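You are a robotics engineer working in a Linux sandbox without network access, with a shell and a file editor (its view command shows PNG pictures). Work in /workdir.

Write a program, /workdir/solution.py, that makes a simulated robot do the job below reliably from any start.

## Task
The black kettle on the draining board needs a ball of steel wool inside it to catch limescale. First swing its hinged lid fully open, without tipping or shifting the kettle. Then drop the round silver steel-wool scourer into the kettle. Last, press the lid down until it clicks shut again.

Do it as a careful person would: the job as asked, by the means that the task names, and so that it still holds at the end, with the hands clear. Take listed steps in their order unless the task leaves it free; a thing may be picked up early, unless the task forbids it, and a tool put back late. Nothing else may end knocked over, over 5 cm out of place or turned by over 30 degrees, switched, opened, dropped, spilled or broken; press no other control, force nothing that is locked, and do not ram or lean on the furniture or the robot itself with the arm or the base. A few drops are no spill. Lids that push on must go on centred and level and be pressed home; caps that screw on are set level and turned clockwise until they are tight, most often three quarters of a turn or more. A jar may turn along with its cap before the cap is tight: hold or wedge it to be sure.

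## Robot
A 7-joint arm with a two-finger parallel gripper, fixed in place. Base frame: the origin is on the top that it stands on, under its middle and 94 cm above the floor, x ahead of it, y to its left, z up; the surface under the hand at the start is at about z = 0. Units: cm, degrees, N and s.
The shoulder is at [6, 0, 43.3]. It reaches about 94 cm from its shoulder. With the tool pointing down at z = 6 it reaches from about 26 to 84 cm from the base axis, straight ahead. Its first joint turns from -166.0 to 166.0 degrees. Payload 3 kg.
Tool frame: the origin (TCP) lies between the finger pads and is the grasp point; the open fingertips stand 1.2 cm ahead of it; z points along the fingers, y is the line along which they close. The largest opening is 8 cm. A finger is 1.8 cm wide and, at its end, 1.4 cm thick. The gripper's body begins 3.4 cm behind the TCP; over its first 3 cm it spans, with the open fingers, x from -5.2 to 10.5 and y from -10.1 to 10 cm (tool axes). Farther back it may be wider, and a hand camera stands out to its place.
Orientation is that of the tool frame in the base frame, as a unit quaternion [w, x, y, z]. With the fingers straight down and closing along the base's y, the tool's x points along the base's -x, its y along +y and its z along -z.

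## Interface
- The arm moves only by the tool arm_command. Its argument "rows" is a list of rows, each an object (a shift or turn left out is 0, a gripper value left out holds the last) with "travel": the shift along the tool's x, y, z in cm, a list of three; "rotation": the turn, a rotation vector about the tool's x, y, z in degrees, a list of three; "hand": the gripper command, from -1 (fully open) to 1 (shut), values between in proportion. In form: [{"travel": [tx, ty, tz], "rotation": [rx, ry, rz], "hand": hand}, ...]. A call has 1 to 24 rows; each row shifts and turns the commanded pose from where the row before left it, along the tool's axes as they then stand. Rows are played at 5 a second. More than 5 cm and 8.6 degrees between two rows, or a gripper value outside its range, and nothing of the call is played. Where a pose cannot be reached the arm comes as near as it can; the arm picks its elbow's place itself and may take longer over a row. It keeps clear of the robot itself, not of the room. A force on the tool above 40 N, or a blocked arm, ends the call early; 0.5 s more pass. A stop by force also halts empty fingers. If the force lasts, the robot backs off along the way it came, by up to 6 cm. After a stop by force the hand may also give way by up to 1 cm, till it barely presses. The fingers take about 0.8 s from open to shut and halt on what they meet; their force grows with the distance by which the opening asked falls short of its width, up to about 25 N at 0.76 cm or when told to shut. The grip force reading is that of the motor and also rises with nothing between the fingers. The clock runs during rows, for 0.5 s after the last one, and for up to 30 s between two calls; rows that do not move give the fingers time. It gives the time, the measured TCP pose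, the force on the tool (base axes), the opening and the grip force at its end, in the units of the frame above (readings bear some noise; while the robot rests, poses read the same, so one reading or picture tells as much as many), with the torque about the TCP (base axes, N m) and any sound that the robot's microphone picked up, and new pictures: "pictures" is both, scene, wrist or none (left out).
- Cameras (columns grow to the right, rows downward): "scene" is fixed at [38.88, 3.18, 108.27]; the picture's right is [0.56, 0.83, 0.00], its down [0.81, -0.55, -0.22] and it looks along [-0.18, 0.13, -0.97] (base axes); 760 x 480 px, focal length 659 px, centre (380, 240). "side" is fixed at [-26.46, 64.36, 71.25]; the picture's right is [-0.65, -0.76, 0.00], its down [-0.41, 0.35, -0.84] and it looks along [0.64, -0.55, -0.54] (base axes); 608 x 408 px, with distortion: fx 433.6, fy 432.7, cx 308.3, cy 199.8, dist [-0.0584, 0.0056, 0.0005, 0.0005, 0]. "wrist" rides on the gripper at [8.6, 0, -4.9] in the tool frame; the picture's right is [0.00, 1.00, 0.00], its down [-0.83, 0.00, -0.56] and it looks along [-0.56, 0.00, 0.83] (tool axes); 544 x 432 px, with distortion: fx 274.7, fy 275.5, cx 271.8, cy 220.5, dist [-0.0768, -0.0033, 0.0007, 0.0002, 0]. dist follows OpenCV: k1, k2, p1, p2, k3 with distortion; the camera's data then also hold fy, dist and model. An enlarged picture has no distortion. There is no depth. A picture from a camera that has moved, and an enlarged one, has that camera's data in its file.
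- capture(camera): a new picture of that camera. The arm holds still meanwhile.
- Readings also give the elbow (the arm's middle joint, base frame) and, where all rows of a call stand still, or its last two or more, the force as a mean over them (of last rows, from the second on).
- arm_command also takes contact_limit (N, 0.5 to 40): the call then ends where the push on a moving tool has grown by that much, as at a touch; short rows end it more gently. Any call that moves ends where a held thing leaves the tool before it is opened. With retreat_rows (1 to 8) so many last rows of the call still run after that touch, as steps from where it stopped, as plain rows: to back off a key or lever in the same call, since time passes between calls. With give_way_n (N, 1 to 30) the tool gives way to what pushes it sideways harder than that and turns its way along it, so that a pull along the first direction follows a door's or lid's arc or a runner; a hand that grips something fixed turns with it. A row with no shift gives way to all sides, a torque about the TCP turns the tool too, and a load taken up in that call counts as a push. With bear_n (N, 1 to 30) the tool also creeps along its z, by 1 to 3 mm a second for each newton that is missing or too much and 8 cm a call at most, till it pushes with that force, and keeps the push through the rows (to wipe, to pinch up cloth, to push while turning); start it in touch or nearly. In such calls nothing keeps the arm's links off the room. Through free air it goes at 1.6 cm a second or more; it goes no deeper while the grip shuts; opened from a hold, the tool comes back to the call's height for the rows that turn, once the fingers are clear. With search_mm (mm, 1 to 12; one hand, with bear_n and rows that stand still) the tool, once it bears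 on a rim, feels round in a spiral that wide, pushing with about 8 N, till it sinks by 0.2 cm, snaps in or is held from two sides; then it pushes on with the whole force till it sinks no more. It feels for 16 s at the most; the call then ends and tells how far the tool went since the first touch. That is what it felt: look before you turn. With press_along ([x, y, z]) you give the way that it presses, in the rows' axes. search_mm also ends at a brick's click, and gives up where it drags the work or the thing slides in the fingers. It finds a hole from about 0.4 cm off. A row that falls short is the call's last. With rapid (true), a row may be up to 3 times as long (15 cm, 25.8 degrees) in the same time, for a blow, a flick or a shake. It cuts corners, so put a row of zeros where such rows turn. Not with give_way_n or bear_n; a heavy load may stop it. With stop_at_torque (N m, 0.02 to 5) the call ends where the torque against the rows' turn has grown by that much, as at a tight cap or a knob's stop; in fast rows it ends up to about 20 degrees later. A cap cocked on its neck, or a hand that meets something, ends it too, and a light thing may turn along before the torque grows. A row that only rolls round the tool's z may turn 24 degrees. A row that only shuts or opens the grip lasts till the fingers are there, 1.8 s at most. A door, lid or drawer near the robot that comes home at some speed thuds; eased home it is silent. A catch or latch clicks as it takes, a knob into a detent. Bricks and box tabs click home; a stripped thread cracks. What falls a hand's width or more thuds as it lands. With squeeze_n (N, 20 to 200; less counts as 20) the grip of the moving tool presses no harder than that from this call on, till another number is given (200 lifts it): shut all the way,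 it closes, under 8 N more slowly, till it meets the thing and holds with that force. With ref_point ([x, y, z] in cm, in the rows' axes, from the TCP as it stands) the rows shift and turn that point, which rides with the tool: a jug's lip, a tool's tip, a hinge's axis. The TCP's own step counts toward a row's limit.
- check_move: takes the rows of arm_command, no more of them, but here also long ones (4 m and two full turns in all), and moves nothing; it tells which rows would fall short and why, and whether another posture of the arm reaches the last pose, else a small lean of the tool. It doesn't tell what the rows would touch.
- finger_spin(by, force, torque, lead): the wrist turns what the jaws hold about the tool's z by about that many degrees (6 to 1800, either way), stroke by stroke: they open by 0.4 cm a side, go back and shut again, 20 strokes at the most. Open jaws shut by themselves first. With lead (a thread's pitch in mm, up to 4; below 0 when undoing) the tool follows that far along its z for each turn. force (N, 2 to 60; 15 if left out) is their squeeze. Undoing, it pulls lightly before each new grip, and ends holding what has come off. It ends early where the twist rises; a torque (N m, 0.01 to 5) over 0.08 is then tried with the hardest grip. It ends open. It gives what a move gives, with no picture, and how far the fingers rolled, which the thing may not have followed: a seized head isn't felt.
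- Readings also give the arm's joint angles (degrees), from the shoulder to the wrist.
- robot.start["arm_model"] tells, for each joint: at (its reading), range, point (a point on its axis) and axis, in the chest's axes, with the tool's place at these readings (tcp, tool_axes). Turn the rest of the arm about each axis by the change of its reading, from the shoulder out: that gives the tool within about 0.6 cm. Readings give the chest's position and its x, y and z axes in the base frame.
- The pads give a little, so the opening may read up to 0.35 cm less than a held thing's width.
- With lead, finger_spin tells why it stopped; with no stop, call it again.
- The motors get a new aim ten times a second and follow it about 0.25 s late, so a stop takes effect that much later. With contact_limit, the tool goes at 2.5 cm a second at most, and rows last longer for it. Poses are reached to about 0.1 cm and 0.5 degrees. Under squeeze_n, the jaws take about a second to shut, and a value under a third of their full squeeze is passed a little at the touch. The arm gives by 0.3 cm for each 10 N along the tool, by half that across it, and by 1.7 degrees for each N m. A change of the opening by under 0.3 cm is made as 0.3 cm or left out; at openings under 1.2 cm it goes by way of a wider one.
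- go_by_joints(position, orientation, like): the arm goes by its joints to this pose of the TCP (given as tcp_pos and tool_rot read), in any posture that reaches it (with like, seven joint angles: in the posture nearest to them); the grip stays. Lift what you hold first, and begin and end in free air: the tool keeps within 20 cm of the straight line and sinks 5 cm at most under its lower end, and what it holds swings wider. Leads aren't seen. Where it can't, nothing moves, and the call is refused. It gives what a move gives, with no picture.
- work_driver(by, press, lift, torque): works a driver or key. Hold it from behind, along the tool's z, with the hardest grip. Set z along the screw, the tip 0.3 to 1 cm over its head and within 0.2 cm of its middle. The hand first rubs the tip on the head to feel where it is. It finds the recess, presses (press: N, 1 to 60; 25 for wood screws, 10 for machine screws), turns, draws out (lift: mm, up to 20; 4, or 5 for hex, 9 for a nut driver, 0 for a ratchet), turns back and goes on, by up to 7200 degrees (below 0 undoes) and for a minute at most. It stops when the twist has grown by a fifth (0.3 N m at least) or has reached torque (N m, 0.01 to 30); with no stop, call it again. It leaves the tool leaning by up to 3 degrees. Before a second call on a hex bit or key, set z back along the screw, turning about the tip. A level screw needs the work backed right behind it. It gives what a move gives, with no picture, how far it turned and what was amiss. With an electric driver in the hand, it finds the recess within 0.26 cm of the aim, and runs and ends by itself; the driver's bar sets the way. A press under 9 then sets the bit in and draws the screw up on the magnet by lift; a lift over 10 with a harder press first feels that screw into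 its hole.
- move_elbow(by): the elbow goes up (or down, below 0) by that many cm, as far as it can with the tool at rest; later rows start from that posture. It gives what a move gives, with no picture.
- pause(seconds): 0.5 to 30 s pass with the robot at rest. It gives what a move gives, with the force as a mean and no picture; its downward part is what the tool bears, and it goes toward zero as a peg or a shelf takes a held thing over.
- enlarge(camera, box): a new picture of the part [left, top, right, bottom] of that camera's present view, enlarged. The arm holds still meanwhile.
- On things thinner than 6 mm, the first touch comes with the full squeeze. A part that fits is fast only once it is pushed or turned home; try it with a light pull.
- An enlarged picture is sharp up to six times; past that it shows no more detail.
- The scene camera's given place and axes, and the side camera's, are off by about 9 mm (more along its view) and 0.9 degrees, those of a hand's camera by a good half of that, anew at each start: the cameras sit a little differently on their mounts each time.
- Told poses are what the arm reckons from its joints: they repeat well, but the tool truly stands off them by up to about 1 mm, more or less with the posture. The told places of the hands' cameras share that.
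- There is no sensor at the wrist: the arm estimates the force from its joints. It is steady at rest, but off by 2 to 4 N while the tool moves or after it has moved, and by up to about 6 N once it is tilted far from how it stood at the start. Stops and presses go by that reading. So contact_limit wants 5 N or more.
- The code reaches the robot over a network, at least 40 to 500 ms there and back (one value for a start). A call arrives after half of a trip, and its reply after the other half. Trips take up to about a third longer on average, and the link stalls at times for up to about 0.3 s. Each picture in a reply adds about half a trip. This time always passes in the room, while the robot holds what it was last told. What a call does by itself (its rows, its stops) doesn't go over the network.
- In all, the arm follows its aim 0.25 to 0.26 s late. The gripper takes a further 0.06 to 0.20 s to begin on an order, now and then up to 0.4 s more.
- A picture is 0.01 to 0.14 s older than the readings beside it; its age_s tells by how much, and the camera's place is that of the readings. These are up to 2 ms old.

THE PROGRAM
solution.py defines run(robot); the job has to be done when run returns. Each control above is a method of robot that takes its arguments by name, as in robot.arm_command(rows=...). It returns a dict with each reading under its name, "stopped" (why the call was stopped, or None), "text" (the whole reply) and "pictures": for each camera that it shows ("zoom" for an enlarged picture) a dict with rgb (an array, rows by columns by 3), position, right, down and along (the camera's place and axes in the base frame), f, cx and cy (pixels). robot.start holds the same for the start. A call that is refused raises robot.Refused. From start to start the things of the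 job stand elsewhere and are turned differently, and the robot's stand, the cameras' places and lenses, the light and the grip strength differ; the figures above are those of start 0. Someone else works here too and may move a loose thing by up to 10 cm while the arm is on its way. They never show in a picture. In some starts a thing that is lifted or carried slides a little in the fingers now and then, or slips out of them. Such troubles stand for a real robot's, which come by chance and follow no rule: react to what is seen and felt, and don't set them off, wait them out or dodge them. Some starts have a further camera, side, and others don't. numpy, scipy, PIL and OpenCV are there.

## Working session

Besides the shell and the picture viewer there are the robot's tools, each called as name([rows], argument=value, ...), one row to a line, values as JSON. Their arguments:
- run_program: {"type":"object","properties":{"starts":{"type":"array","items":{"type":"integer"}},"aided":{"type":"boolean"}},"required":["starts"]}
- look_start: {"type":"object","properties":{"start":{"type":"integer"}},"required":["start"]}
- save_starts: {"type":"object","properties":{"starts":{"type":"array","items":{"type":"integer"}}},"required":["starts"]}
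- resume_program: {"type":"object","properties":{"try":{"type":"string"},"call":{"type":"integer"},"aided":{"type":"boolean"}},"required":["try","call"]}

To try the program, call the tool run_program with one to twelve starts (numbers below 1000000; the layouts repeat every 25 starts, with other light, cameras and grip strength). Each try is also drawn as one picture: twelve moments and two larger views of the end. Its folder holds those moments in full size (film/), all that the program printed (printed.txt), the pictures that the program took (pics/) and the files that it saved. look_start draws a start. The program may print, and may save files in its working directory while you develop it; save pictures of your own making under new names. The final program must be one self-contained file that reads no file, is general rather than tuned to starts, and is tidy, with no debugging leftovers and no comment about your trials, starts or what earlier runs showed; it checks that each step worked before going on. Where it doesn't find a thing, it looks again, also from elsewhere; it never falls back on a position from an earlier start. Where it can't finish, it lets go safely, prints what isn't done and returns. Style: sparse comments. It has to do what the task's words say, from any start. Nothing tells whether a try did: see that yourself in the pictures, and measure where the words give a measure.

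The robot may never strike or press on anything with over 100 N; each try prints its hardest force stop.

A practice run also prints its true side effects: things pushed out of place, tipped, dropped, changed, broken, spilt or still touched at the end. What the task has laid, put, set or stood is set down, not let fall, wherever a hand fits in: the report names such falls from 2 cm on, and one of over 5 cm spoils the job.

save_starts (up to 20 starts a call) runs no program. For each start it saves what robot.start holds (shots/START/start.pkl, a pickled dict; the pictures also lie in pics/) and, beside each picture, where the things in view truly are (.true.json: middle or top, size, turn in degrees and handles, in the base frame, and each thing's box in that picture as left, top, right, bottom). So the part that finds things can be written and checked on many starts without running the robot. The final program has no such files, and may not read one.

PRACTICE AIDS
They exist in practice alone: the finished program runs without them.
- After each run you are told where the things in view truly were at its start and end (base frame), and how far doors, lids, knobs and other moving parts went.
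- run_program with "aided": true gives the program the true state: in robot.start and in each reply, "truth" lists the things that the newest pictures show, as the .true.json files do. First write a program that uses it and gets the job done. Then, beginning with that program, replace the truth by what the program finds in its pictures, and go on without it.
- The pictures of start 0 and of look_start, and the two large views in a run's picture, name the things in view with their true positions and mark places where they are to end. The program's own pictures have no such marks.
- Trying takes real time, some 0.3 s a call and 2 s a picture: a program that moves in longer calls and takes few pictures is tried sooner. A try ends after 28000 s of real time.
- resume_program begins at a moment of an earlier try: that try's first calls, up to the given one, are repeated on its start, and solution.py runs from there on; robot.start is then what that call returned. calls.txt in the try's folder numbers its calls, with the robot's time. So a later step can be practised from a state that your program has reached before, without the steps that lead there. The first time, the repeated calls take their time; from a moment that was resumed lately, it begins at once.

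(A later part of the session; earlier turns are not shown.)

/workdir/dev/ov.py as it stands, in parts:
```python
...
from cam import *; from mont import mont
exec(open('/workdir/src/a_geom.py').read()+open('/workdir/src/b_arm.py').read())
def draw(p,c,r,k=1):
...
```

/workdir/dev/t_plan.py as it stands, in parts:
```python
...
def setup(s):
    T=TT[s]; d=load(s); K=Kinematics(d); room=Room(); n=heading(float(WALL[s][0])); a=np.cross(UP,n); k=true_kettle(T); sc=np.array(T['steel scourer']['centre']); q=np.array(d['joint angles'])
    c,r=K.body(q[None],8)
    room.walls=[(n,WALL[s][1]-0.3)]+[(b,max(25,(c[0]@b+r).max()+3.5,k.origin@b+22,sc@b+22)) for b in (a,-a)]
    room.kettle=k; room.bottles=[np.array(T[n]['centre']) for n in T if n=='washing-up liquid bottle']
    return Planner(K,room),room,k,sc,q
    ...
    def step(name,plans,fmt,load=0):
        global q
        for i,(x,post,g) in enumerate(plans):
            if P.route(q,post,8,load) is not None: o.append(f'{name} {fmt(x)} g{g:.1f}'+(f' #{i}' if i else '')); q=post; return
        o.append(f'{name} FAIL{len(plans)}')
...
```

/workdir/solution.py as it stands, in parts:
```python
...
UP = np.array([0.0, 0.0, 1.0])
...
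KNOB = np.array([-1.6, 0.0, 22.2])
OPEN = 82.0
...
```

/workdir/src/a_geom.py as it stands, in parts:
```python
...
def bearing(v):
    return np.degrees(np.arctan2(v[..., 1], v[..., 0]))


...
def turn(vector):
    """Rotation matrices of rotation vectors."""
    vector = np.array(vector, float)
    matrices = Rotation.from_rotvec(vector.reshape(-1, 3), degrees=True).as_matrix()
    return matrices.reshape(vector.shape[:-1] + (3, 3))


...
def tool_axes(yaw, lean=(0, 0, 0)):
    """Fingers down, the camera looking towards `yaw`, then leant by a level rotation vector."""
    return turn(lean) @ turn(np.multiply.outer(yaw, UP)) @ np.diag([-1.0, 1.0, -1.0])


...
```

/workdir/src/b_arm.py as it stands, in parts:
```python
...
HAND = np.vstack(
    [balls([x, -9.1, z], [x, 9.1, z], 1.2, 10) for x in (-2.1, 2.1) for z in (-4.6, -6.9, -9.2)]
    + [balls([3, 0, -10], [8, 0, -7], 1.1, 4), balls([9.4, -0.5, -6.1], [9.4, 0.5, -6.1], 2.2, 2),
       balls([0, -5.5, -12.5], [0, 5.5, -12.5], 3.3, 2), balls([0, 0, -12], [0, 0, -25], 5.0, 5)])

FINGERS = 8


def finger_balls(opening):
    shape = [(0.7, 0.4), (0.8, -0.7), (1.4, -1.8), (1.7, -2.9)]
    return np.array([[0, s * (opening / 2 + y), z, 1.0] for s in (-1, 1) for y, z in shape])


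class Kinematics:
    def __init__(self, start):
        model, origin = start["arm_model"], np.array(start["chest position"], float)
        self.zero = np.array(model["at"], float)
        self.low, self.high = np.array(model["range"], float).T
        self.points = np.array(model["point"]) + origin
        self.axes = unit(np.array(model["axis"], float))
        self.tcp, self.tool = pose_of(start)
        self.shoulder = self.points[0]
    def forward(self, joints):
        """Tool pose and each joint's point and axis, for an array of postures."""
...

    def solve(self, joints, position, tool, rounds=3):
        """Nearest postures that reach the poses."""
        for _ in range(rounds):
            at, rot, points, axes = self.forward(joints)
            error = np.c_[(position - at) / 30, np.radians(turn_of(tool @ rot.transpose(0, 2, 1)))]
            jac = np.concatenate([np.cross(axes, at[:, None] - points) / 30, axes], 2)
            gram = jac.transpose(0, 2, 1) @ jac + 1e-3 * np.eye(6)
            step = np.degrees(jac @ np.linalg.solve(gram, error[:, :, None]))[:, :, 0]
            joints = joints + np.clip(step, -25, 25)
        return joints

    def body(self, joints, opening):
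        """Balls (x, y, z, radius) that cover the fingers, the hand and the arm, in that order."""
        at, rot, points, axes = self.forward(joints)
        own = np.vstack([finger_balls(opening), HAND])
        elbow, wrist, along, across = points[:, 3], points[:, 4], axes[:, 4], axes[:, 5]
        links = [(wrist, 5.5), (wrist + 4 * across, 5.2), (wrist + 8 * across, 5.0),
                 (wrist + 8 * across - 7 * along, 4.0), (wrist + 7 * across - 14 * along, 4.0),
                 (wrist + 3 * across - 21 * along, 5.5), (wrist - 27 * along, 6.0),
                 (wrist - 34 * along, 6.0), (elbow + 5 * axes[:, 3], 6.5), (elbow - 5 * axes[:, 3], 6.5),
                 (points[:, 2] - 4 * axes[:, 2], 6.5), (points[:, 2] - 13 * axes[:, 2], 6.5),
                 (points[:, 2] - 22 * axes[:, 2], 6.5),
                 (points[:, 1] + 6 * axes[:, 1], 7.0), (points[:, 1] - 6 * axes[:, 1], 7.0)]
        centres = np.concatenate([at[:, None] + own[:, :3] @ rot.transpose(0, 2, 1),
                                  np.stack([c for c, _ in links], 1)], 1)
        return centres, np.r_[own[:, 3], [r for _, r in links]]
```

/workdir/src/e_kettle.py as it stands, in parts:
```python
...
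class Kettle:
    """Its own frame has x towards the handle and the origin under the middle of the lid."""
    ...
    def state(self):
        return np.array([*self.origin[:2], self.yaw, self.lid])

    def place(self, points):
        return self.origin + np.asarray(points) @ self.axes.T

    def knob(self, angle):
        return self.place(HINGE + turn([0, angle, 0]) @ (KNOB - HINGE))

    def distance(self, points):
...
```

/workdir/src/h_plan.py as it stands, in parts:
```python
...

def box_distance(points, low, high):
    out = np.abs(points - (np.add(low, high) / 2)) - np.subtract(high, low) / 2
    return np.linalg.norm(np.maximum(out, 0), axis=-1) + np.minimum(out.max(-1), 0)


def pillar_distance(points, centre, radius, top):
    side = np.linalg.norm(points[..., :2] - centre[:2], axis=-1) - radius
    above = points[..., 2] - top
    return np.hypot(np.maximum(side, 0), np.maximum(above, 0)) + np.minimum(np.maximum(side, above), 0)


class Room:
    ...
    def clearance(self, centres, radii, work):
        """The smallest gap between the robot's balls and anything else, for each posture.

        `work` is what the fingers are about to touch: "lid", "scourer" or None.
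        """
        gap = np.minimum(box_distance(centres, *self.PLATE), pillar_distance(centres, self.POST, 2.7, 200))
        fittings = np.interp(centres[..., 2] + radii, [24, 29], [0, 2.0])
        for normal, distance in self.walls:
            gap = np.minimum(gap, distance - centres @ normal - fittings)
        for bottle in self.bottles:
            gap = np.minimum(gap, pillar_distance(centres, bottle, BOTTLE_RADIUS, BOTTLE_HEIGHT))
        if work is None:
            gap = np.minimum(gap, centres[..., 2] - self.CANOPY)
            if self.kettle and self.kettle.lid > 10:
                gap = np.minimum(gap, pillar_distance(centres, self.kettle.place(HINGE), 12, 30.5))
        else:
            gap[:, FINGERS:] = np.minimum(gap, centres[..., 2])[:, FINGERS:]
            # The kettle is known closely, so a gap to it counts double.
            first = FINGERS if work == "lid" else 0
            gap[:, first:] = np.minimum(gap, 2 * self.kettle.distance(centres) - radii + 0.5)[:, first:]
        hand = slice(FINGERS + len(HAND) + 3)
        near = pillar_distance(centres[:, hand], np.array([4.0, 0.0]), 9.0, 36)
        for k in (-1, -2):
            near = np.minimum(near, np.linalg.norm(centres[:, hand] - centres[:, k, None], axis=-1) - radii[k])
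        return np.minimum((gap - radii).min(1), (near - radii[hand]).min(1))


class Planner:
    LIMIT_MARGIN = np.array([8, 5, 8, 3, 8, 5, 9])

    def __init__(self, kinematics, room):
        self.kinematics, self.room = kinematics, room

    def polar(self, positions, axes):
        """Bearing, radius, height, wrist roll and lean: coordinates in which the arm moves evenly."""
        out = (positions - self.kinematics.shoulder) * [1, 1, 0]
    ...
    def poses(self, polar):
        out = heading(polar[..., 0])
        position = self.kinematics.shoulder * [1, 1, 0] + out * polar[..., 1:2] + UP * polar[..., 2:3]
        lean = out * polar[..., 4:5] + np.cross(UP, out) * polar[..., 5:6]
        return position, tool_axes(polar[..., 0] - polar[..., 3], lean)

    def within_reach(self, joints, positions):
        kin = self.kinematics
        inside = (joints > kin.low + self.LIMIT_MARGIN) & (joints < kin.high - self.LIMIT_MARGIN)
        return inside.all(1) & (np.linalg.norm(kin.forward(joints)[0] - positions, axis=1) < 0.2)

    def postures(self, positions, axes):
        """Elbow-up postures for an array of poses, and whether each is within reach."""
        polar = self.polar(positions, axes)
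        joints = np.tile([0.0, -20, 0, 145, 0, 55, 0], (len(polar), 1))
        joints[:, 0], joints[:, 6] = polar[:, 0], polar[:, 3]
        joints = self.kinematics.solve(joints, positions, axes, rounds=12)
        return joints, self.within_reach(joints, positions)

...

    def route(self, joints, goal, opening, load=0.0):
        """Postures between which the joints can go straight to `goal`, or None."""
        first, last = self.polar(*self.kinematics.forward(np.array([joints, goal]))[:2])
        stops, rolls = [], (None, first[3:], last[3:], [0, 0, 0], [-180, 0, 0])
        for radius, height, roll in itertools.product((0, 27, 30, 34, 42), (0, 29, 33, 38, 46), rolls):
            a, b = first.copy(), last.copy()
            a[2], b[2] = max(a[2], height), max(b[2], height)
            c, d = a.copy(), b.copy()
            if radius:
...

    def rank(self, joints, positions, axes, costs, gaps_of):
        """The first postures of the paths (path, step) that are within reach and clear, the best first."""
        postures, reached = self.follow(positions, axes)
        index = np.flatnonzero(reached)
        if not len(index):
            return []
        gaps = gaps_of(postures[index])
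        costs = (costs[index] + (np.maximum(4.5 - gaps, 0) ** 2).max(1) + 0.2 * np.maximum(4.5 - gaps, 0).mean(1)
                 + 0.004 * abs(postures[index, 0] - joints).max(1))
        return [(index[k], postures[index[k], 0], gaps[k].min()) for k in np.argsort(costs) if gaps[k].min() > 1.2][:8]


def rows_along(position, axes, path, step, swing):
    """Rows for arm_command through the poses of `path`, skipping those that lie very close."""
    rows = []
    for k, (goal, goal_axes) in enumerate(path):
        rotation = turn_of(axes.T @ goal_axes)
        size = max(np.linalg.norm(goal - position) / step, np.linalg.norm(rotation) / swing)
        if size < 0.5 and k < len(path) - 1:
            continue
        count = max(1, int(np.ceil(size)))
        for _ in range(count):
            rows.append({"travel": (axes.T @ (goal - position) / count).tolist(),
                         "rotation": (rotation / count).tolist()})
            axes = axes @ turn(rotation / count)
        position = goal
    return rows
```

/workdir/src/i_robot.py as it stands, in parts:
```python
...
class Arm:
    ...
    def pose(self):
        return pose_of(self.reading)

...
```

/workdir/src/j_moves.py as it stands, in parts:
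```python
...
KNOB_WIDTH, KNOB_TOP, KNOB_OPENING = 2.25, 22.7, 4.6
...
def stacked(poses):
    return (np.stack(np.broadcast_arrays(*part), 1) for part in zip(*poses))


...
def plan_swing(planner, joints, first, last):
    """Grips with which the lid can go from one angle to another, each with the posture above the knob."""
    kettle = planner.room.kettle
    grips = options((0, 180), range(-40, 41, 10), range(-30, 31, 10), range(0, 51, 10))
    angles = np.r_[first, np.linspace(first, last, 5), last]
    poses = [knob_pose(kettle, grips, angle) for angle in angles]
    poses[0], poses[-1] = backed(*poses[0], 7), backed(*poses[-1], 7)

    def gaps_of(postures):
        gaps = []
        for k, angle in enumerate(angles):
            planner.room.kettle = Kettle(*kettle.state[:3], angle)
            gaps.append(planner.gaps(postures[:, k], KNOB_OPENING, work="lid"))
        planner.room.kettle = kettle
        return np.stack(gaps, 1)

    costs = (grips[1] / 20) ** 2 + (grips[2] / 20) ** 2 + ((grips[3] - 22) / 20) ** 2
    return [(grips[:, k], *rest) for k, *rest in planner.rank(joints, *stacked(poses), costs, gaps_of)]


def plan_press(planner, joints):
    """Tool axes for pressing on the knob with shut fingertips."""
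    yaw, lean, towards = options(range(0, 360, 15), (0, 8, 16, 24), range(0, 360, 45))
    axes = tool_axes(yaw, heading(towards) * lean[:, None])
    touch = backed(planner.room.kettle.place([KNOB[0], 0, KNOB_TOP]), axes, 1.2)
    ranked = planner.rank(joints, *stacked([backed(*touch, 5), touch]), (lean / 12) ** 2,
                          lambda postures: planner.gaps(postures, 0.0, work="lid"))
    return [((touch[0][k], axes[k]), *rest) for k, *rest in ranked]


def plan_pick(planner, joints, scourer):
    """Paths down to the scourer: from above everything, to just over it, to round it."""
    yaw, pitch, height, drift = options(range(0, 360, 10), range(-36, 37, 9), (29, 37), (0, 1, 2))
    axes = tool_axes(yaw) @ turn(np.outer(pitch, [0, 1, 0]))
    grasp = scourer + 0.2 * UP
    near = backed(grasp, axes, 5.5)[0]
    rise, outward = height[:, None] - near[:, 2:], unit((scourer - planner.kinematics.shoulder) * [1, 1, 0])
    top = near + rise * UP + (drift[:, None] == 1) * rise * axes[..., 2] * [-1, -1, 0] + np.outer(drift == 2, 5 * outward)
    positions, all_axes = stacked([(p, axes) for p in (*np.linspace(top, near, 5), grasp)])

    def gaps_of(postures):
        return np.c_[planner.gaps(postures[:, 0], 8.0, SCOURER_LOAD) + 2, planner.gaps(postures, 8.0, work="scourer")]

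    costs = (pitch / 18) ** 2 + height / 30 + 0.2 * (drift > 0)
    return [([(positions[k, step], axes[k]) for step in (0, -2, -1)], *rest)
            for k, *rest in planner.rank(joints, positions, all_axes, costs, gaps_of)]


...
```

```bash
cd /workdir; python3 - <<'E'
p='src/b_arm.py'; s=open(p).read()
s=s.replace('''    def solve(self, joints, position, tool, rounds=3):
        """Nearest postures that reach the poses."""''','''    def solve(self, joints, position, tool, rounds, held=()):
        """Nearest postures that reach the poses without moving the `held` joints."""''')
s=s.replace('''            gram = jac''','''            jac[:, list(held)] = 0
            gram = jac''')
s=s.replace('''        at, rot, points, axes = self.forward(joints)
        own = np.vstack([finger_balls(opening), HAND])
''','''        at, rot, points, axes = self.forward(joints)
        hand, radii = hand_balls(at, rot, opening)
''')
s=s.replace('''        centres = np.concatenate([at[:, None] + own[:, :3] @ rot.transpose(0, 2, 1),
                                  np.stack([c for c, _ in links], 1)], 1)
        return centres, np.r_[own[:, 3], [r for _, r in links]]''','''        return np.concatenate([hand, np.stack([c for c, _ in links], 1)], 1), np.r_[radii, [r for _, r in links]]''')
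a=s.index('\n\nFINGERS = 8'); b=s.index('class Kinematics')
s=s[:a]+'''FINGERS = 8


def hand_balls(positions, axes, opening):
    """Centres and radii of balls that cover the fingers and then the hand, for an array of poses."""
    finger = [(0.7, 0.4), (0.8, -0.7), (1.4, -1.8), (1.7, -2.9)]
    own = np.vstack([[[0, side * (opening / 2 + y), z, 1.0] for side in (-1, 1) for y, z in finger], HAND])
    return positions[:, None] + own[:, :3] @ axes.transpose(0, 2, 1), own[:, 3]


'''+s[b:]
s=s.replace('"""Balls (x, y, z, radius) that cover the fingers, the hand and the arm, in that order."""','"""Centres and radii of balls that cover the fingers, the hand and the arm, in that order."""')
open(p,'w').write(s)

p='src/h_plan.py'; s=open(p).read()
s=s.replace("fittings = np.interp(centres[..., 2] + radii, [24, 29], [0, 2.0])","fittings = np.minimum(np.interp(centres[..., 2] + radii, [24, 29], [0, 2.0]),\n                              np.interp(centres[..., 2] - radii, [42, 50], [2.0, 0.5]))")
a=s.index("        hand = slice("); b=s.index("class Planner")
s=s[:a]+'''        return (gap - radii).min(1)


'''+s[b:]
a=s.index("    def postures("); b=s.index("    def route(")
s=s[:a]+'''    def postures(self, positions, axes, swivel=0.0):
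        """Postures for an array of poses, and whether each is within reach.

        `swivel` is the forearm's roll: at 0 the elbow is up, else it swings to one side.
        """
        polar = self.polar(positions, axes)
        joints = np.tile([0.0, -20, 0, 145, 0, 55, 0], (len(polar), 1))
        joints[:, 0], joints[:, 6] = polar[:, 0], polar[:, 3]
        joints = self.kinematics.solve(joints, positions, axes, 10)
        if np.any(swivel):
            for _ in range(4):
                joints[:, 4] += swivel / 4
                joints = self.kinematics.solve(joints, positions, axes, 3, held=[4])
        return joints, self.within_reach(joints, positions)

    def follow(self, joints, positions, axes):
        """Postures along paths (path, step) of the tool, and whether each path is within reach."""
        postures, reached = [], True
        for k in range(positions.shape[1]):
            joints = self.kinematics.solve(joints, positions[:, k], axes[:, k], 4)
            postures.append(joints)
            reached = reached & self.within_reach(joints, positions[:, k])
        return np.stack(postures, 1), reached

    def gaps(self, joints, opening, load=0.0, work=None):
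        """Clearance in each posture, also from the robot itself. `load` is the radius of what the fingers hold."""
        centres, radii = self.kinematics.body(joints.reshape(-1, 7), opening)
        if load:
            centres[:, 0], radii[0] = centres[:, :FINGERS].mean(1), load
        hand = slice(FINGERS + len(HAND) + 3)
        own = pillar_distance(centres[:, hand], np.array([4.0, 0.0]), 9.0, 36)
        for k in (-1, -2):
            own = np.minimum(own, np.linalg.norm(centres[:, hand] - centres[:, k, None], axis=-1) - radii[k])
        gaps = np.minimum(self.room.clearance(centres, radii, work), (own - radii[hand]).min(1))
        return gaps.reshape(joints.shape[:-1])

'''+s[b:]
a=s.index("    def rank("); b=s.index("def rows_along")
s=s[:a]+'''    def rank(self, joints, positions, axes, costs, opening, work, lids=None):
        """Paths (path, step) that are within reach and clear, the best first, as (index, first posture, gap).

        `lids` gives the lid's angle at each step where the path moves it.
        """
        def along(gaps_at):
            kettle, gaps = self.room.kettle, []
            for step in range(positions.shape[1]):
                if lids is not None:
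                    self.room.kettle = Kettle(*kettle.state[:3], lids[step])
                gaps.append(gaps_at(step))
            self.room.kettle = kettle
            lack = np.maximum(4.5 - np.array(gaps), 0)
            return np.min(gaps, 0), lack.max(0) ** 2 + 0.2 * lack.mean(0)

        gaps, penalty = along(lambda k: self.room.clearance(*hand_balls(positions[:, k], axes[:, k], opening), work))
        index = np.array([k for k in np.argsort(costs + penalty) if gaps[k] > LEAST_GAP][:700], int)
        if not len(index):
            return []
        swivel = np.repeat([0, -25, 25, -50, 50, -70, 70], len(index))
        index = np.tile(index, 7)
        first, _ = self.postures(positions[index, 0], axes[index, 0], swivel)
        postures, reached = self.follow(first, positions[index], axes[index])
        if not reached.any():
            return []
        index, swivel, postures = index[reached], swivel[reached], postures[reached]
        gaps, penalty = along(lambda k: self.gaps(postures[:, k], opening, work=work))
        costs = costs[index] + penalty + abs(swivel) / 40 + 0.004 * abs(postures[:, 0] - joints).max(1)
        good = (gaps > LEAST_GAP) & (self.gaps(postures[:, 0], opening) > LEAST_GAP)
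        return [(index[k], postures[k, 0], gaps[k]) for k in np.argsort(costs) if good[k]][:10]


'''+s[b:]
s=s.replace("def box_distance","LEAST_GAP = 1.2\n\n\ndef box_distance")
open(p,'w').write(s)

p='src/j_moves.py'; s=open(p).read()
a=s.index("\n    def gaps_of(postures):\n        gaps = []"); b=s.index("    costs = (grips[1]")
s=s[:a]+s[b:]
s=s.replace("planner.rank(joints, *stacked(poses), costs, gaps_of)]","planner.rank(joints, *stacked(poses), costs, KNOB_OPENING, \"lid\", angles)]")
s=s.replace('''(lean / 12) ** 2,
                          lambda postures: planner.gaps(postures, 0.0, work="lid"))''','''(lean / 12) ** 2, 0.0, "lid")''')
import re
s=re.sub(r'\n    def gaps_of\(postures\):\n.*\n\n','',s)
s=s.replace("costs, gaps_of)]",'costs, 8.0, "scourer")]')
s=s.replace("range(-40, 41, 10), range(-30, 31, 10), range(0, 51, 10)","range(-60, 61, 10), range(-40, 41, 10), range(0, 71, 10)")
s=s.replace("(29, 37)","(29, 35)")
open(p,'w').write(s)
E
sed -i "s/g{g:.1f}'/g{g:.1f} q5 {post[4]:.0f}'/" dev/t_plan.py; cd dev; python3 t_plan.py
```

```text
0 open [ 0  0 10 30] g3.9 q5 -11 | top [-0. -0. 45.] | pick (0, 29) g5.3 q5 -0 | drop (20, 22.5) g3.5 q5 15 | press 0 g9.1 q5 0 t6.4
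1 open [180  40 -10  30] g3.8 q5 -29 | top [-1.  1. 45.] | pick (0, 29) g4.1 q5 0 | drop (20, 22.5) g3.5 q5 5 | press 0 g5.3 q5 0 t5.8
2 open [ 0  0  0 20] g2.8 q5 0 | top [-2. -1. 43.] | pick (0, 29) g5.4 q5 0 | drop (10, 24.0) g3.7 q5 -10 | press 0 g9.1 q5 0 t5.7
3 open [0 0 0 0] g1.3 q5 0 | top [ 0. -1. 44.] | pick (0, 29) g5.4 q5 -0 | drop (20, 22.5) g3.5 q5 -15 | press 0 g9.1 q5 0 t5.0
4 open [180  10   0  30] g3.9 q5 0 | top [-2.  0. 44.] | pick (0, 29) g4.4 q5 0 | drop (10, 24.0) g3.5 q5 8 | press 0 g5.8 q5 0 t6.1
5 open [180 -40   0  20] g2.0 q5 70 | top [-1. -1. 45.] | pick (9, 29) g3.5 q5 -1 | drop (34, 26.0) g3.5 q5 -16 | press 0 g5.6 q5 0 t2.9
6 open [ 0  0 10 10] g2.8 q5 5 | top [-2.  1. 48.] | pick FAIL0 | drop (25, 24.0) g4.2 q5 -45 | press 8 g5.7 q5 -6 t3.1
7 open [180   0  10  30] g3.9 q5 -14 | top [-0. -1. 45.] | pick (0, 29) g5.4 q5 0 | drop (0, 28.5) g3.9 q5 0 | press 0 g4.0 q5 0 t4.7
8 open [180  30   0  30] g3.9 q5 -25 | top [-0. -1. 43.] | pick (0, 29) g5.4 q5 -0 | drop (20, 22.5) g3.5 q5 10 | press 0 g7.4 q5 0 t5.6
9 open [180  10  10  30] g3.9 q5 2 | top [-1. -1. 43.] | pick FAIL0 | drop (18, 28.5) g2.7 q5 -6 | press 8 g5.2 q5 -1 t3.5
10 open [180 -10  20  10] g1.6 q5 23 | top [-1. -1. 44.] | pick (0, 29) g5.4 q5 -0 | drop FAIL10 | press 8 g4.9 q5 10 t4.3
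11 open [ 0  0  0 30] g3.9 q5 -0 | top [-2. -1. 44.] | pick (0, 29) g5.4 q5 -0 | drop (10, 24.0) g3.7 q5 7 | press 0 g9.1 q5 -0 t6.6
13 open FAIL0 | top [-1.  0. 44.] | pick (9, 29) g4.4 q5 1 | drop (15, 28.5) g1.9 q5 -15 | press 8 g3.5 q5 -8 t1.9
14 open [180  10   0  30] g3.9 q5 -25 | top [-0. -0. 45.] | pick (0, 29) g5.4 q5 0 | drop (0, 28.5) g4.7 q5 -0 | press 0 g6.1 q5 -0 t5.5
15 open [ 0  0 10 10] g2.8 q5 -4 | top [-1. -1. 43.] | pick FAIL10 | drop (18, 26.0) g4.3 q5 39 | press 8 g8.5 q5 4 t4.7
16 open [ 0  0 10 10] g2.8 q5 32 | top [-2.  0. 43.] | pick (27, 29) g2.6 q5 -29 #1 | drop (18, 26.0) g4.3 q5 14 | press 8 g7.5 q5 2 t3.5
17 open [0 0 0 0] g1.8 q5 0 | top [-1. -1. 45.] | pick (9, 29) g4.4 q5 12 | drop (20, 22.5) g3.5 q5 -17 | press 0 g9.1 q5 0 t4.5
18 open [180   0   0  30] g3.9 q5 -0 | top [-1. -1. 45.] | pick (0, 29) g5.4 q5 -0 | drop (10, 28.5) g4.1 q5 6 | press 0 g6.7 q5 -0 t7.0
19 open FAIL0 | top [-3. -1. 42.] | pick (0, 29) g5.0 q5 -0 | drop (30, 24.0) g3.7 q5 -19 | press 8 g5.1 q5 -6 t4.7
20 open [180  10  10  30] g3.9 q5 31 | top [-2. -0. 45.] | pick FAIL0 | drop (20, 22.5) g3.5 q5 -3 | press 0 g9.1 q5 -0 t4.6
21 open [180   0  20  20] g1.7 q5 46 | top [-1. -1. 44.] | pick (18, 29) g4.5 q5 -3 | drop (34, 26.0) g3.3 q5 -24 | press 8 g4.4 q5 -5 t3.8
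22 open FAIL0 | top [ 1. -0. 46.] | pick (0, 29) g4.8 q5 0 | drop (10, 28.5) g3.7 q5 -1 | press 8 g4.0 q5 -1 t4.1
23 open [ 0  0  0 10] g2.8 q5 -0 | top [-2. -0. 43.] | pick (0, 29) g5.4 q5 -0 | drop (10, 24.0) g3.7 q5 14 | press 0 g9.1 q5 -0 t5.3
24 open [ 0  0 20 10] g2.8 q5 8 | top [-1. -1. 43.] | pick (0, 29) g5.4 q5 -0 #8 | drop (10, 28.5) g3.7 q5 29 #1 | press 16 g8.0 q5 -2 t5.8
```

```bash
cd /workdir; python3 - <<'E'
p='src/h_plan.py'; s=open(p).read()
a=s.index("    def within_reach("); b=s.index("    def postures(")
s=s[:a]+'''    def overreach(self, joints, positions):
        """Zero for postures that reach their poses and keep off the joints' limits, else by how much they don't."""
        kin = self.kinematics
        beyond = np.maximum(kin.low + self.LIMIT_MARGIN - joints, joints - kin.high + self.LIMIT_MARGIN).max(1)
        return np.maximum(beyond, 0) + 3 * np.maximum(np.linalg.norm(kin.forward(joints)[0] - positions, axis=1) - 0.2, 0)

'''+s[b:]
s=s.replace("return joints, self.within_reach(joints, positions)","return joints, self.overreach(joints, positions) == 0")
a=s.index("    def follow("); b=s.index("    def gaps(")
s=s[:a]+s[b:]
a=s.index("    def rank("); b=s.index("def rows_along")
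s=s[:a]+'''    def assess(self, positions, axes, swivel, opening, work, lids):
        """First posture, smallest gap, overreach and penalty of paths (path, step) that begin in free air."""
        kettle, gaps, over = self.room.kettle, [], 0
        joints = first = self.postures(positions[:, 0], axes[:, 0], swivel)[0]
        last = positions.shape[1] - 1
        for step in range(last + 1):
            if lids is not None:
                self.room.kettle = Kettle(*kettle.state[:3], lids[step])
            joints = self.kinematics.solve(joints, positions[:, step], axes[:, step], 3)
            over = np.maximum(over, self.overreach(joints, positions[:, step]))
            free = step == 0 or (step == last and lids is not None)
            gaps.append(self.gaps(joints, opening, work=None if free else work))
        self.room.kettle = kettle
        lack = np.maximum(4.5 - np.array(gaps), 0)
        return first, np.min(gaps, 0), over, lack.max(0) ** 2 + 0.2 * lack.mean(0)

    def best_paths(self, joints, ranges, paths_of, opening, work, lids=None):
        """Searches a family of paths for clear ones; returns (parameters, first posture, gap), the best first.

        `paths_of` turns parameters within `ranges` into poses and a cost. `lids` is the lid's angle at each pose.
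        """
        random = np.random.default_rng(0)
        low, high = np.array(ranges + [(-85, 85)], float).T
        trials, pool = random.uniform(low, high, (2000, len(low))), []
        for spread in (0.12, 0.08, 0.05, 0.03, 0.02, 0.01, None):
            poses, costs = paths_of(*trials.T[:-1])
            positions, axes = (np.stack(np.broadcast_arrays(*part), 1) for part in zip(*poses))
            first, gaps, over, penalty = self.assess(positions, axes, trials[:, -1], opening, work, lids)
            costs = (costs + penalty + 10 * (over > 0) + 5 * over + 20 * np.maximum(LEAST_GAP + 0.2 - gaps, 0)
                     + (first[:, 4] / 45) ** 2 + 0.004 * abs(first - joints).max(1))
            pool = sorted(pool + list(zip(costs, trials, first, np.where(over > 0, -1, gaps))), key=lambda p: p[0])
            leaders = []
            for entry in pool[:400]:
                if len(leaders) < 12 and all(abs((entry[1] - other[1]) / (high - low)).max() > 0.15 for other in leaders):
                    leaders.append(entry)
            if spread:
                parents = np.repeat([entry[1] for entry in leaders], 600 // len(leaders), 0)
                trials = np.clip(random.normal(parents, spread * (high - low)), low, high)
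        return [(values[:-1], posture, gap) for _, values, posture, gap in leaders if gap > LEAST_GAP]


'''+s[b:]
open(p,'w').write(s)
E
cat > src/j_moves.py <<'E'

# ---------------------------------------------------------------- the hand's paths

KNOB_WIDTH, KNOB_TOP, KNOB_OPENING = 2.25, 22.7, 4.6
SCOURER_LOAD = 4.2


def about(axis, angle):
    return turn(np.multiply.outer(angle, np.eye(3)[axis]))


def scaled(amount, vector):
    return np.asarray(amount)[..., None] * vector


def backed(pose, distance, upward=0.0):
    """The pose drawn back along the fingers, or by the share `upward` straight up."""
    position, axes = pose
    return position + distance * (scaled(upward, UP) - scaled(1 - upward, axes[..., 2])), axes


def knob_pose(kettle, angle, twist, shut, opened):
    """The tool on the knob at a lid angle. The knob swivels between the pads as the lid swings.

    `twist` turns the fingers off the hinge's line; `shut` and `opened` pitch them against the lid at its two ends.
    """
    axes = kettle.axes @ about(1, angle) @ about(2, twist) @ about(1, shut + (opened - shut) * angle / OPEN) @ tool_axes(0.0)
    return backed((kettle.knob(angle), axes), 0.3)


def swing_path(kettle, angles, twist, shut, opened, upward_first, upward_last):
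    """Down to the knob, along with it through the lid's angles, and away."""
    poses = [knob_pose(kettle, angle, twist, shut, opened) for angle in angles]
    return [backed(poses[0], 7.5, upward_first), *poses, backed(poses[-1], 7.5, upward_last)]


def plan_swing(planner, joints, first, last):
    kettle, angles = planner.room.kettle, np.linspace(first, last, 5)

    def paths_of(twist, shut, opened, *upward):
        poses = swing_path(kettle, angles, twist, shut, opened, *upward)
        off_hinge = np.degrees(np.arcsin(abs(np.sin(np.radians(twist)))))
        swivel = opened * np.sign(np.cos(np.radians(twist)))
        return poses, (off_hinge / 25) ** 2 + (shut / 20) ** 2 + ((swivel + 55) / 25) ** 2

    ranges = [(-90, 270), (-55, 55), (-82, 82), (0, 1), (0, 1)]
    return planner.best_paths(joints, ranges, paths_of, KNOB_OPENING, "lid", np.r_[first, angles, last])


def press_path(kettle, yaw, pitch, roll):
    """From above to where the shut fingertips stand on the knob of the shut lid."""
    axes = tool_axes(yaw) @ about(1, pitch) @ about(0, roll)
    touch = backed((kettle.place([KNOB[0], 0, KNOB_TOP]), axes), 1.2)
    return [backed(touch, 5, 1.0), touch]


def plan_press(planner, joints):
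    def paths_of(yaw, pitch, roll):
        return press_path(planner.room.kettle, yaw, pitch, roll), (pitch / 10) ** 2 + (roll / 8) ** 2

    return planner.best_paths(joints, [(-180, 180), (-25, 25), (-20, 20)], paths_of, 0.0, "lid")


def pick_path(scourer, yaw, pitch, roll, height, x, y):
    """From above everything to just over the scourer, and on till the fingers stand round it."""
    axes = tool_axes(yaw) @ about(1, pitch) @ about(0, roll)
    grasp = scourer + scaled(0.2 + 0.05 * abs(roll), UP), axes
    near = backed(grasp, 5.5)[0]
    top = near * [1, 1, 0] + np.stack([x, y, height], -1)
    return [(position, axes) for position in np.linspace(top, near, 5)] + [grasp]


def plan_pick(planner, joints, scourer):
    def paths_of(yaw, pitch, roll, height, x, y):
        costs = (pitch / 18) ** 2 + (roll / 6) ** 2 + height / 15 + (x ** 2 + y ** 2) / 100
        return pick_path(scourer, yaw, pitch, roll, height, x, y), costs

    ranges = [(-180, 180), (-45, 45), (-14, 14), (30, 38), (-12, 12), (-12, 12)]
    return planner.best_paths(joints, ranges, paths_of, 8.0, "scourer")


def drop_path(kettle, yaw, pitch, roll, height):
    """From above the open lid to the place over the mouth where the fingers let go."""
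    axes = kettle.axes @ about(1, pitch) @ about(0, roll) @ tool_axes(yaw)
    top, release = kettle.place([-1.7, 0, 37]), kettle.place(scaled(height, UP) - [0.7, 0, 0])
    return [(position, axes) for position in np.linspace(top + 0 * release, release, 4)]


def plan_drop(planner, joints):
    def paths_of(yaw, pitch, roll, height):
        return drop_path(planner.room.kettle, yaw, pitch, roll, height), 0.9 * height + (pitch / 25) ** 2 + (roll / 20) ** 2

    return planner.best_paths(joints, [(-180, 180), (-35, 15), (-25, 25), (22.3, 29)], paths_of, 8.0, "scourer")
E
python3 - <<'E'
p='/workdir/dev/t_plan.py'; s=open(p).read()
import re
s=re.sub(r",lambda (g|p):.*?\)(,4.2)?\n",lambda m:",lambda g:g.round().astype(int)"+(m.group(2) or '')+")\n",s)
s=s.replace("lambda g:g.round().astype(int),4.2)","lambda g:g.round().astype(int),4.2)")
open(p,'w').write(s)
E
grep -n "step(" dev/t_plan.py; cd dev; python3 t_plan.py 0 3 5 6 9 10 13 15 19 20 21 22 24
```

```text
15:    def step(name,plans,fmt,load=0):
21:    step('open',plan_swing(P,q,0,82),lambda g:g.round().astype(int))
27:    step('pick',plan_pick(P,q,sc),lambda g:g.round().astype(int))
28:    step('drop',plan_drop(P,q),lambda g:g.round().astype(int))
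30:    step('press',plan_press(P,q),lambda g:g.round().astype(int))
0 open [  0   0 -53   1   1] g3.5 q5 -5 | top [-0. -0. 45.] | pick [43  2  0 30 -1 -1] g4.4 q5 4 | drop [ -5 -16  -1  23] g4.3 q5 3 | press [100   0   0] g4.5 q5 -2 t8.5
3 open [ -7   2 -82   0   1] g1.6 q5 -13 | top [ 0. -1. 44.] | pick [86  0  0 30  0  0] g5.4 q5 5 | drop [ -7 -15  -3  23] g4.3 q5 1 | press [-36   0   0] g4.5 q5 2 t8.6
5 open [176  -5  82   0   0] g2.0 q5 66 #2 | top [-1. -1. 45.] | pick [-96 -12   0  34  -2   0] g3.8 q5 -0 | drop [-10 -12  21  24] g3.0 q5 -22 | press [-22   0   0] g4.5 q5 3 t8.3
6 open [  0   4 -69   1   1] g2.8 q5 3 | top [-2.  1. 48.] | pick [77  2  6 31 -6  0] g1.8 q5 -31 | drop [  1 -11  -9  25] g4.4 q5 -27 | press [-66   1   1] g4.5 q5 -5 t8.4
9 open [  0   6 -53   1   1] g3.5 q5 -11 | top [-1. -1. 43.] | pick [-48 -13 -13  32  -6  -3] g2.1 q5 -16 | drop [180   2  -9  29] g4.4 q5 -18 #7 | press [66 -4 -1] g4.5 q5 -6 t9.4
10 open [173 -29  71   1   1] g2.0 q5 13 | top [-1. -1. 44.] | pick [-96   0   0  30   0  -1] g5.4 q5 2 | drop [145 -17  13  27] g2.9 q5 -31 | press [-43  -4   0] g4.5 q5 -3 t8.2
13 open FAIL0 | top [-1.  0. 44.] | pick [-91  -7  -2  31   5  -1] g4.2 q5 4 | drop [141 -16  25  27] g2.7 q5 -5 | press [ -1 -11   0] g4.1 q5 3 t8.4
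15 open [  0   5 -65   1   1] g2.8 q5 -14 | top [-1. -1. 43.] | pick [-52  -5   2  33   1   2] g4.0 q5 -25 | drop [-1 -9 13 25] g4.1 q5 33 | press [-60   3  -2] g4.5 q5 3 t8.5
19 open FAIL0 | top [-3. -1. 42.] | pick [-122    2    0   30    0    1] g4.6 q5 -0 | drop [-172  -28    3   24] g4.3 q5 -3 | press [40  6  1] g4.5 q5 3 t8.3
20 open [180   8  72   0   1] g2.8 q5 8 | top [-2.  0. 44.] | pick [-23   2   3  32  -3  -1] g3.7 q5 25 | drop [  5 -15   2  23] g4.4 q5 0 | press [-110    0    0] g4.5 q5 0 t8.6
21 open [175 -13  54   0   1] g1.7 q5 41 | top [-1. -1. 44.] | pick [43 15  0 30  3  1] g4.7 q5 -2 | drop [141 -31   9  25] g3.2 q5 -4 | press [-90   2   0] g4.5 q5 3 t8.2
22 open FAIL0 | top [ 1. -0. 46.] | pick [131   0   1  30   3   1] g4.5 q5 -0 | drop [-180   10    0   29] g4.2 q5 4 | press [-87  -9   0] g4.2 q5 -1 t8.1
24 open [  0  19 -69   0   1] g2.8 q5 9 | top [-1. -1. 43.] | pick [108   1   0  30   0   0] g5.4 q5 5 | drop [ -1 -10 -22  25] g3.4 q5 39 #1 | press [-85  12  -2] g4.5 q5 27 t7.9
```

```bash
cd /workdir/dev; python3 - <<'E'
p='/workdir/src/h_plan.py'; s=open(p).read()
s=s.replace("        return [(values[:-1], posture, gap)","        self.leaders = leaders  # DEV\n        return [(values[:-1], posture, gap)")
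open(p,'w').write(s)
E
cat > t_diag.py <<'E'
from t_plan import *
def why(P,post,lid,opening=4.6):
    room=P.room; W,B,k=room.walls,room.bottles,room.kettle
    c,r=P.kinematics.body(post[None],opening); c=c[0]
    fit=np.minimum(np.interp(c[:,2]+r,[24,29],[0,2.]),np.interp(c[:,2]-r,[42,50],[2,.5]))
    G={f'wall{i}':d-c@n-fit-r for i,(n,d) in enumerate(W)}; G['kettle']=np.where(np.arange(len(r))<8,9,Kettle(*k.state[:3],lid).distance(c)-r)
    G['self']=np.where(np.arange(len(r))<84,np.minimum(pillar_distance(c,np.array([4.,0]),9,36),np.linalg.norm(c[:,None]-c[-2:],axis=-1).min(1)-7)-r,9)
    return ' '.join(f'{n}:{g.min():.1f}@{g.argmin()-len(r)}' for n,g in G.items() if g.min()<1.5)
for s in map(int,sys.argv[1:]):
    P,room,k,sc,q=setup(s); plan_swing(P,q,0,82); print(s,k.state.round(),[(int(bearing(n).round()),round(float(d),1)) for n,d in room.walls])
    for cost,v,post,g in P.leaders[:3]:
        print(' ',round(cost,1),v.round(1),round(g,1)); A=np.linspace(0,82,5)
        for (p,R),lid in zip(swing_path(k,A,*v[:-1]),np.r_[0,A,82]):
            post=P.kinematics.solve(post[None],p[None],R[None],3)[0]; w=why(P,post,lid); o=P.overreach(post[None],p[None])[0]
            if w or o: print('     ',lid,post.round(),round(o,1),w)
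E
python3 t_diag.py 13 19 22
```

```text
13 [  35.   22. -136.    0.] [(0, 44.7), (90, 51.5), (-90, 25.0)]
  29.9 [ 1.419e+02 -1.000e-01  6.890e+01  6.000e-01  7.000e-01  3.870e+01] 0.8
      82.0 [ -6. -27.  24. 171.  62.  59. -64.] 0.0 kettle:0.1@-84
  33.5 [ 1.657e+02 -1.980e+01  8.200e+01  1.000e+00  1.000e-01  4.870e+01] 0.7
      0.0 [  7. -26.  42. 169.  43.  15. -21.] 0.0 wall0:0.7@-88
      0.0 [  5.  -1.  46. 168.  46.  -9. -26.] 0.0 wall0:0.8@-88
      20.5 [ 11. -13.  36. 168.  49.  11. -30.] 0.0 wall0:0.8@-88
      41.0 [ 10. -22.  32. 169.  47.  27. -33.] 0.0 wall0:1.4@-88
      61.5 [  9. -27.  28. 170.  42.  39. -37.] 0.0 kettle:1.3@-84
      82.0 [  8. -30.  26. 171.  37.  47. -40.] 0.0 kettle:0.1@-85
  33.6 [139.8   0.3  69.6   0.3   0.9  20.6] 0.7
      20.5 [  8. -12.  31. 163.  42.  28.  -5.] 0.0 wall0:1.4@-17
      82.0 [ 10. -24.   6. 171.  56.  55. -61.] 0.0 kettle:0.1@-84
19 [ 29.  18. -67.   0.] [(0, 44.7), (90, 56.9), (-90, 25.0)]
  52.0 [ 27.4  14.4 -41.1   0.9   1.   30.3] -1.0
      20.5 [  2. -27.  36. 173.  60.  42.  25.] 1.5 
      41.0 [  2. -32.  27. 175.  66.  47.  15.] 4.3 
      61.5 [ -2. -33.  18. 177.  68.  52.   7.] 5.6 
      82.0 [ -7. -28.  10. 176.  69.  57.   1.] 4.9 wall0:1.4@-79
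      82.0 [ -9. -45.   7. 175.  58.  68.  17.] 4.1 wall0:1.4@-79
  56.2 [205.  -21.2  41.2   0.4   0.5  19.3] -1.0
      20.5 [  11.  -22.   21.  172.   55.   42. -153.] 0.8 
      41.0 [  10.  -28.   14.  175.   60.   46. -162.] 3.5 
      61.5 [   7.  -30.    7.  176.   62.   49. -168.] 5.0 
      82.0 [   2.  -28.   -0.  176.   64.   53. -174.] 4.8 wall0:1.1@-58
      82.0 [  -4.  -42.   -5.  175.   48.   64. -161.] 3.7 wall0:1.1@-58
  57.9 [ 25.8   8.3 -44.8   1.    0.8  33.4] -1.0
      20.5 [  6. -28.  36. 174.  58.  37.  32.] 3.1 
      41.0 [  7. -33.  26. 177.  65.  42.  21.] 5.9 
      61.5 [  3. -35.  16. 178.  67.  47.  13.] 7.1 
      82.0 [ -2. -31.   7. 177.  68.  52.   6.] 6.3 wall0:1.4@-79
      82.0 [ -5. -48.   4. 176.  54.  64.  22.] 5.4 wall0:1.5@-79
22 [  8. -34.  89.   0.] [(-90, 44.7), (0, 75.6), (-180, 25.0)]
  21.9 [ 1.795e+02 -1.160e+01  8.200e+01  3.000e-01  1.000e-01  8.500e+01] -1.0
      0.0 [-156.  -80.   93.  163.   99.   72.  -51.] 0.4 
      61.5 [-148.  -82.   76.  168.   77.   83.  -46.] 0.0 kettle:1.2@-84
      82.0 [-144.  -83.   74.  171.   74.   85.  -45.] 0.4 kettle:1.0@-85
  21.9 [179.8 -11.9  82.    0.8   0.5  85. ] -1.0
      0.0 [-156.  -79.   93.  163.   99.   71.  -51.] 0.3 
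      61.5 [-148.  -81.   76.  169.   77.   82.  -46.] 0.0 kettle:1.2@-84
      82.0 [-144.  -82.   74.  171.   73.   84.  -45.] 0.5 kettle:1.0@-85
  22.2 [ 1.908e+02 -1.560e+01  8.200e+01  1.000e-01  7.000e-01  8.500e+01] 1.2
      61.5 [-142.  -85.   80.  169.   75.   77.  -45.] 0.0 kettle:1.2@-83
      82.0 [-138.  -86.   79.  171.   70.   81.  -39.] 0.0 kettle:0.3@-82
```

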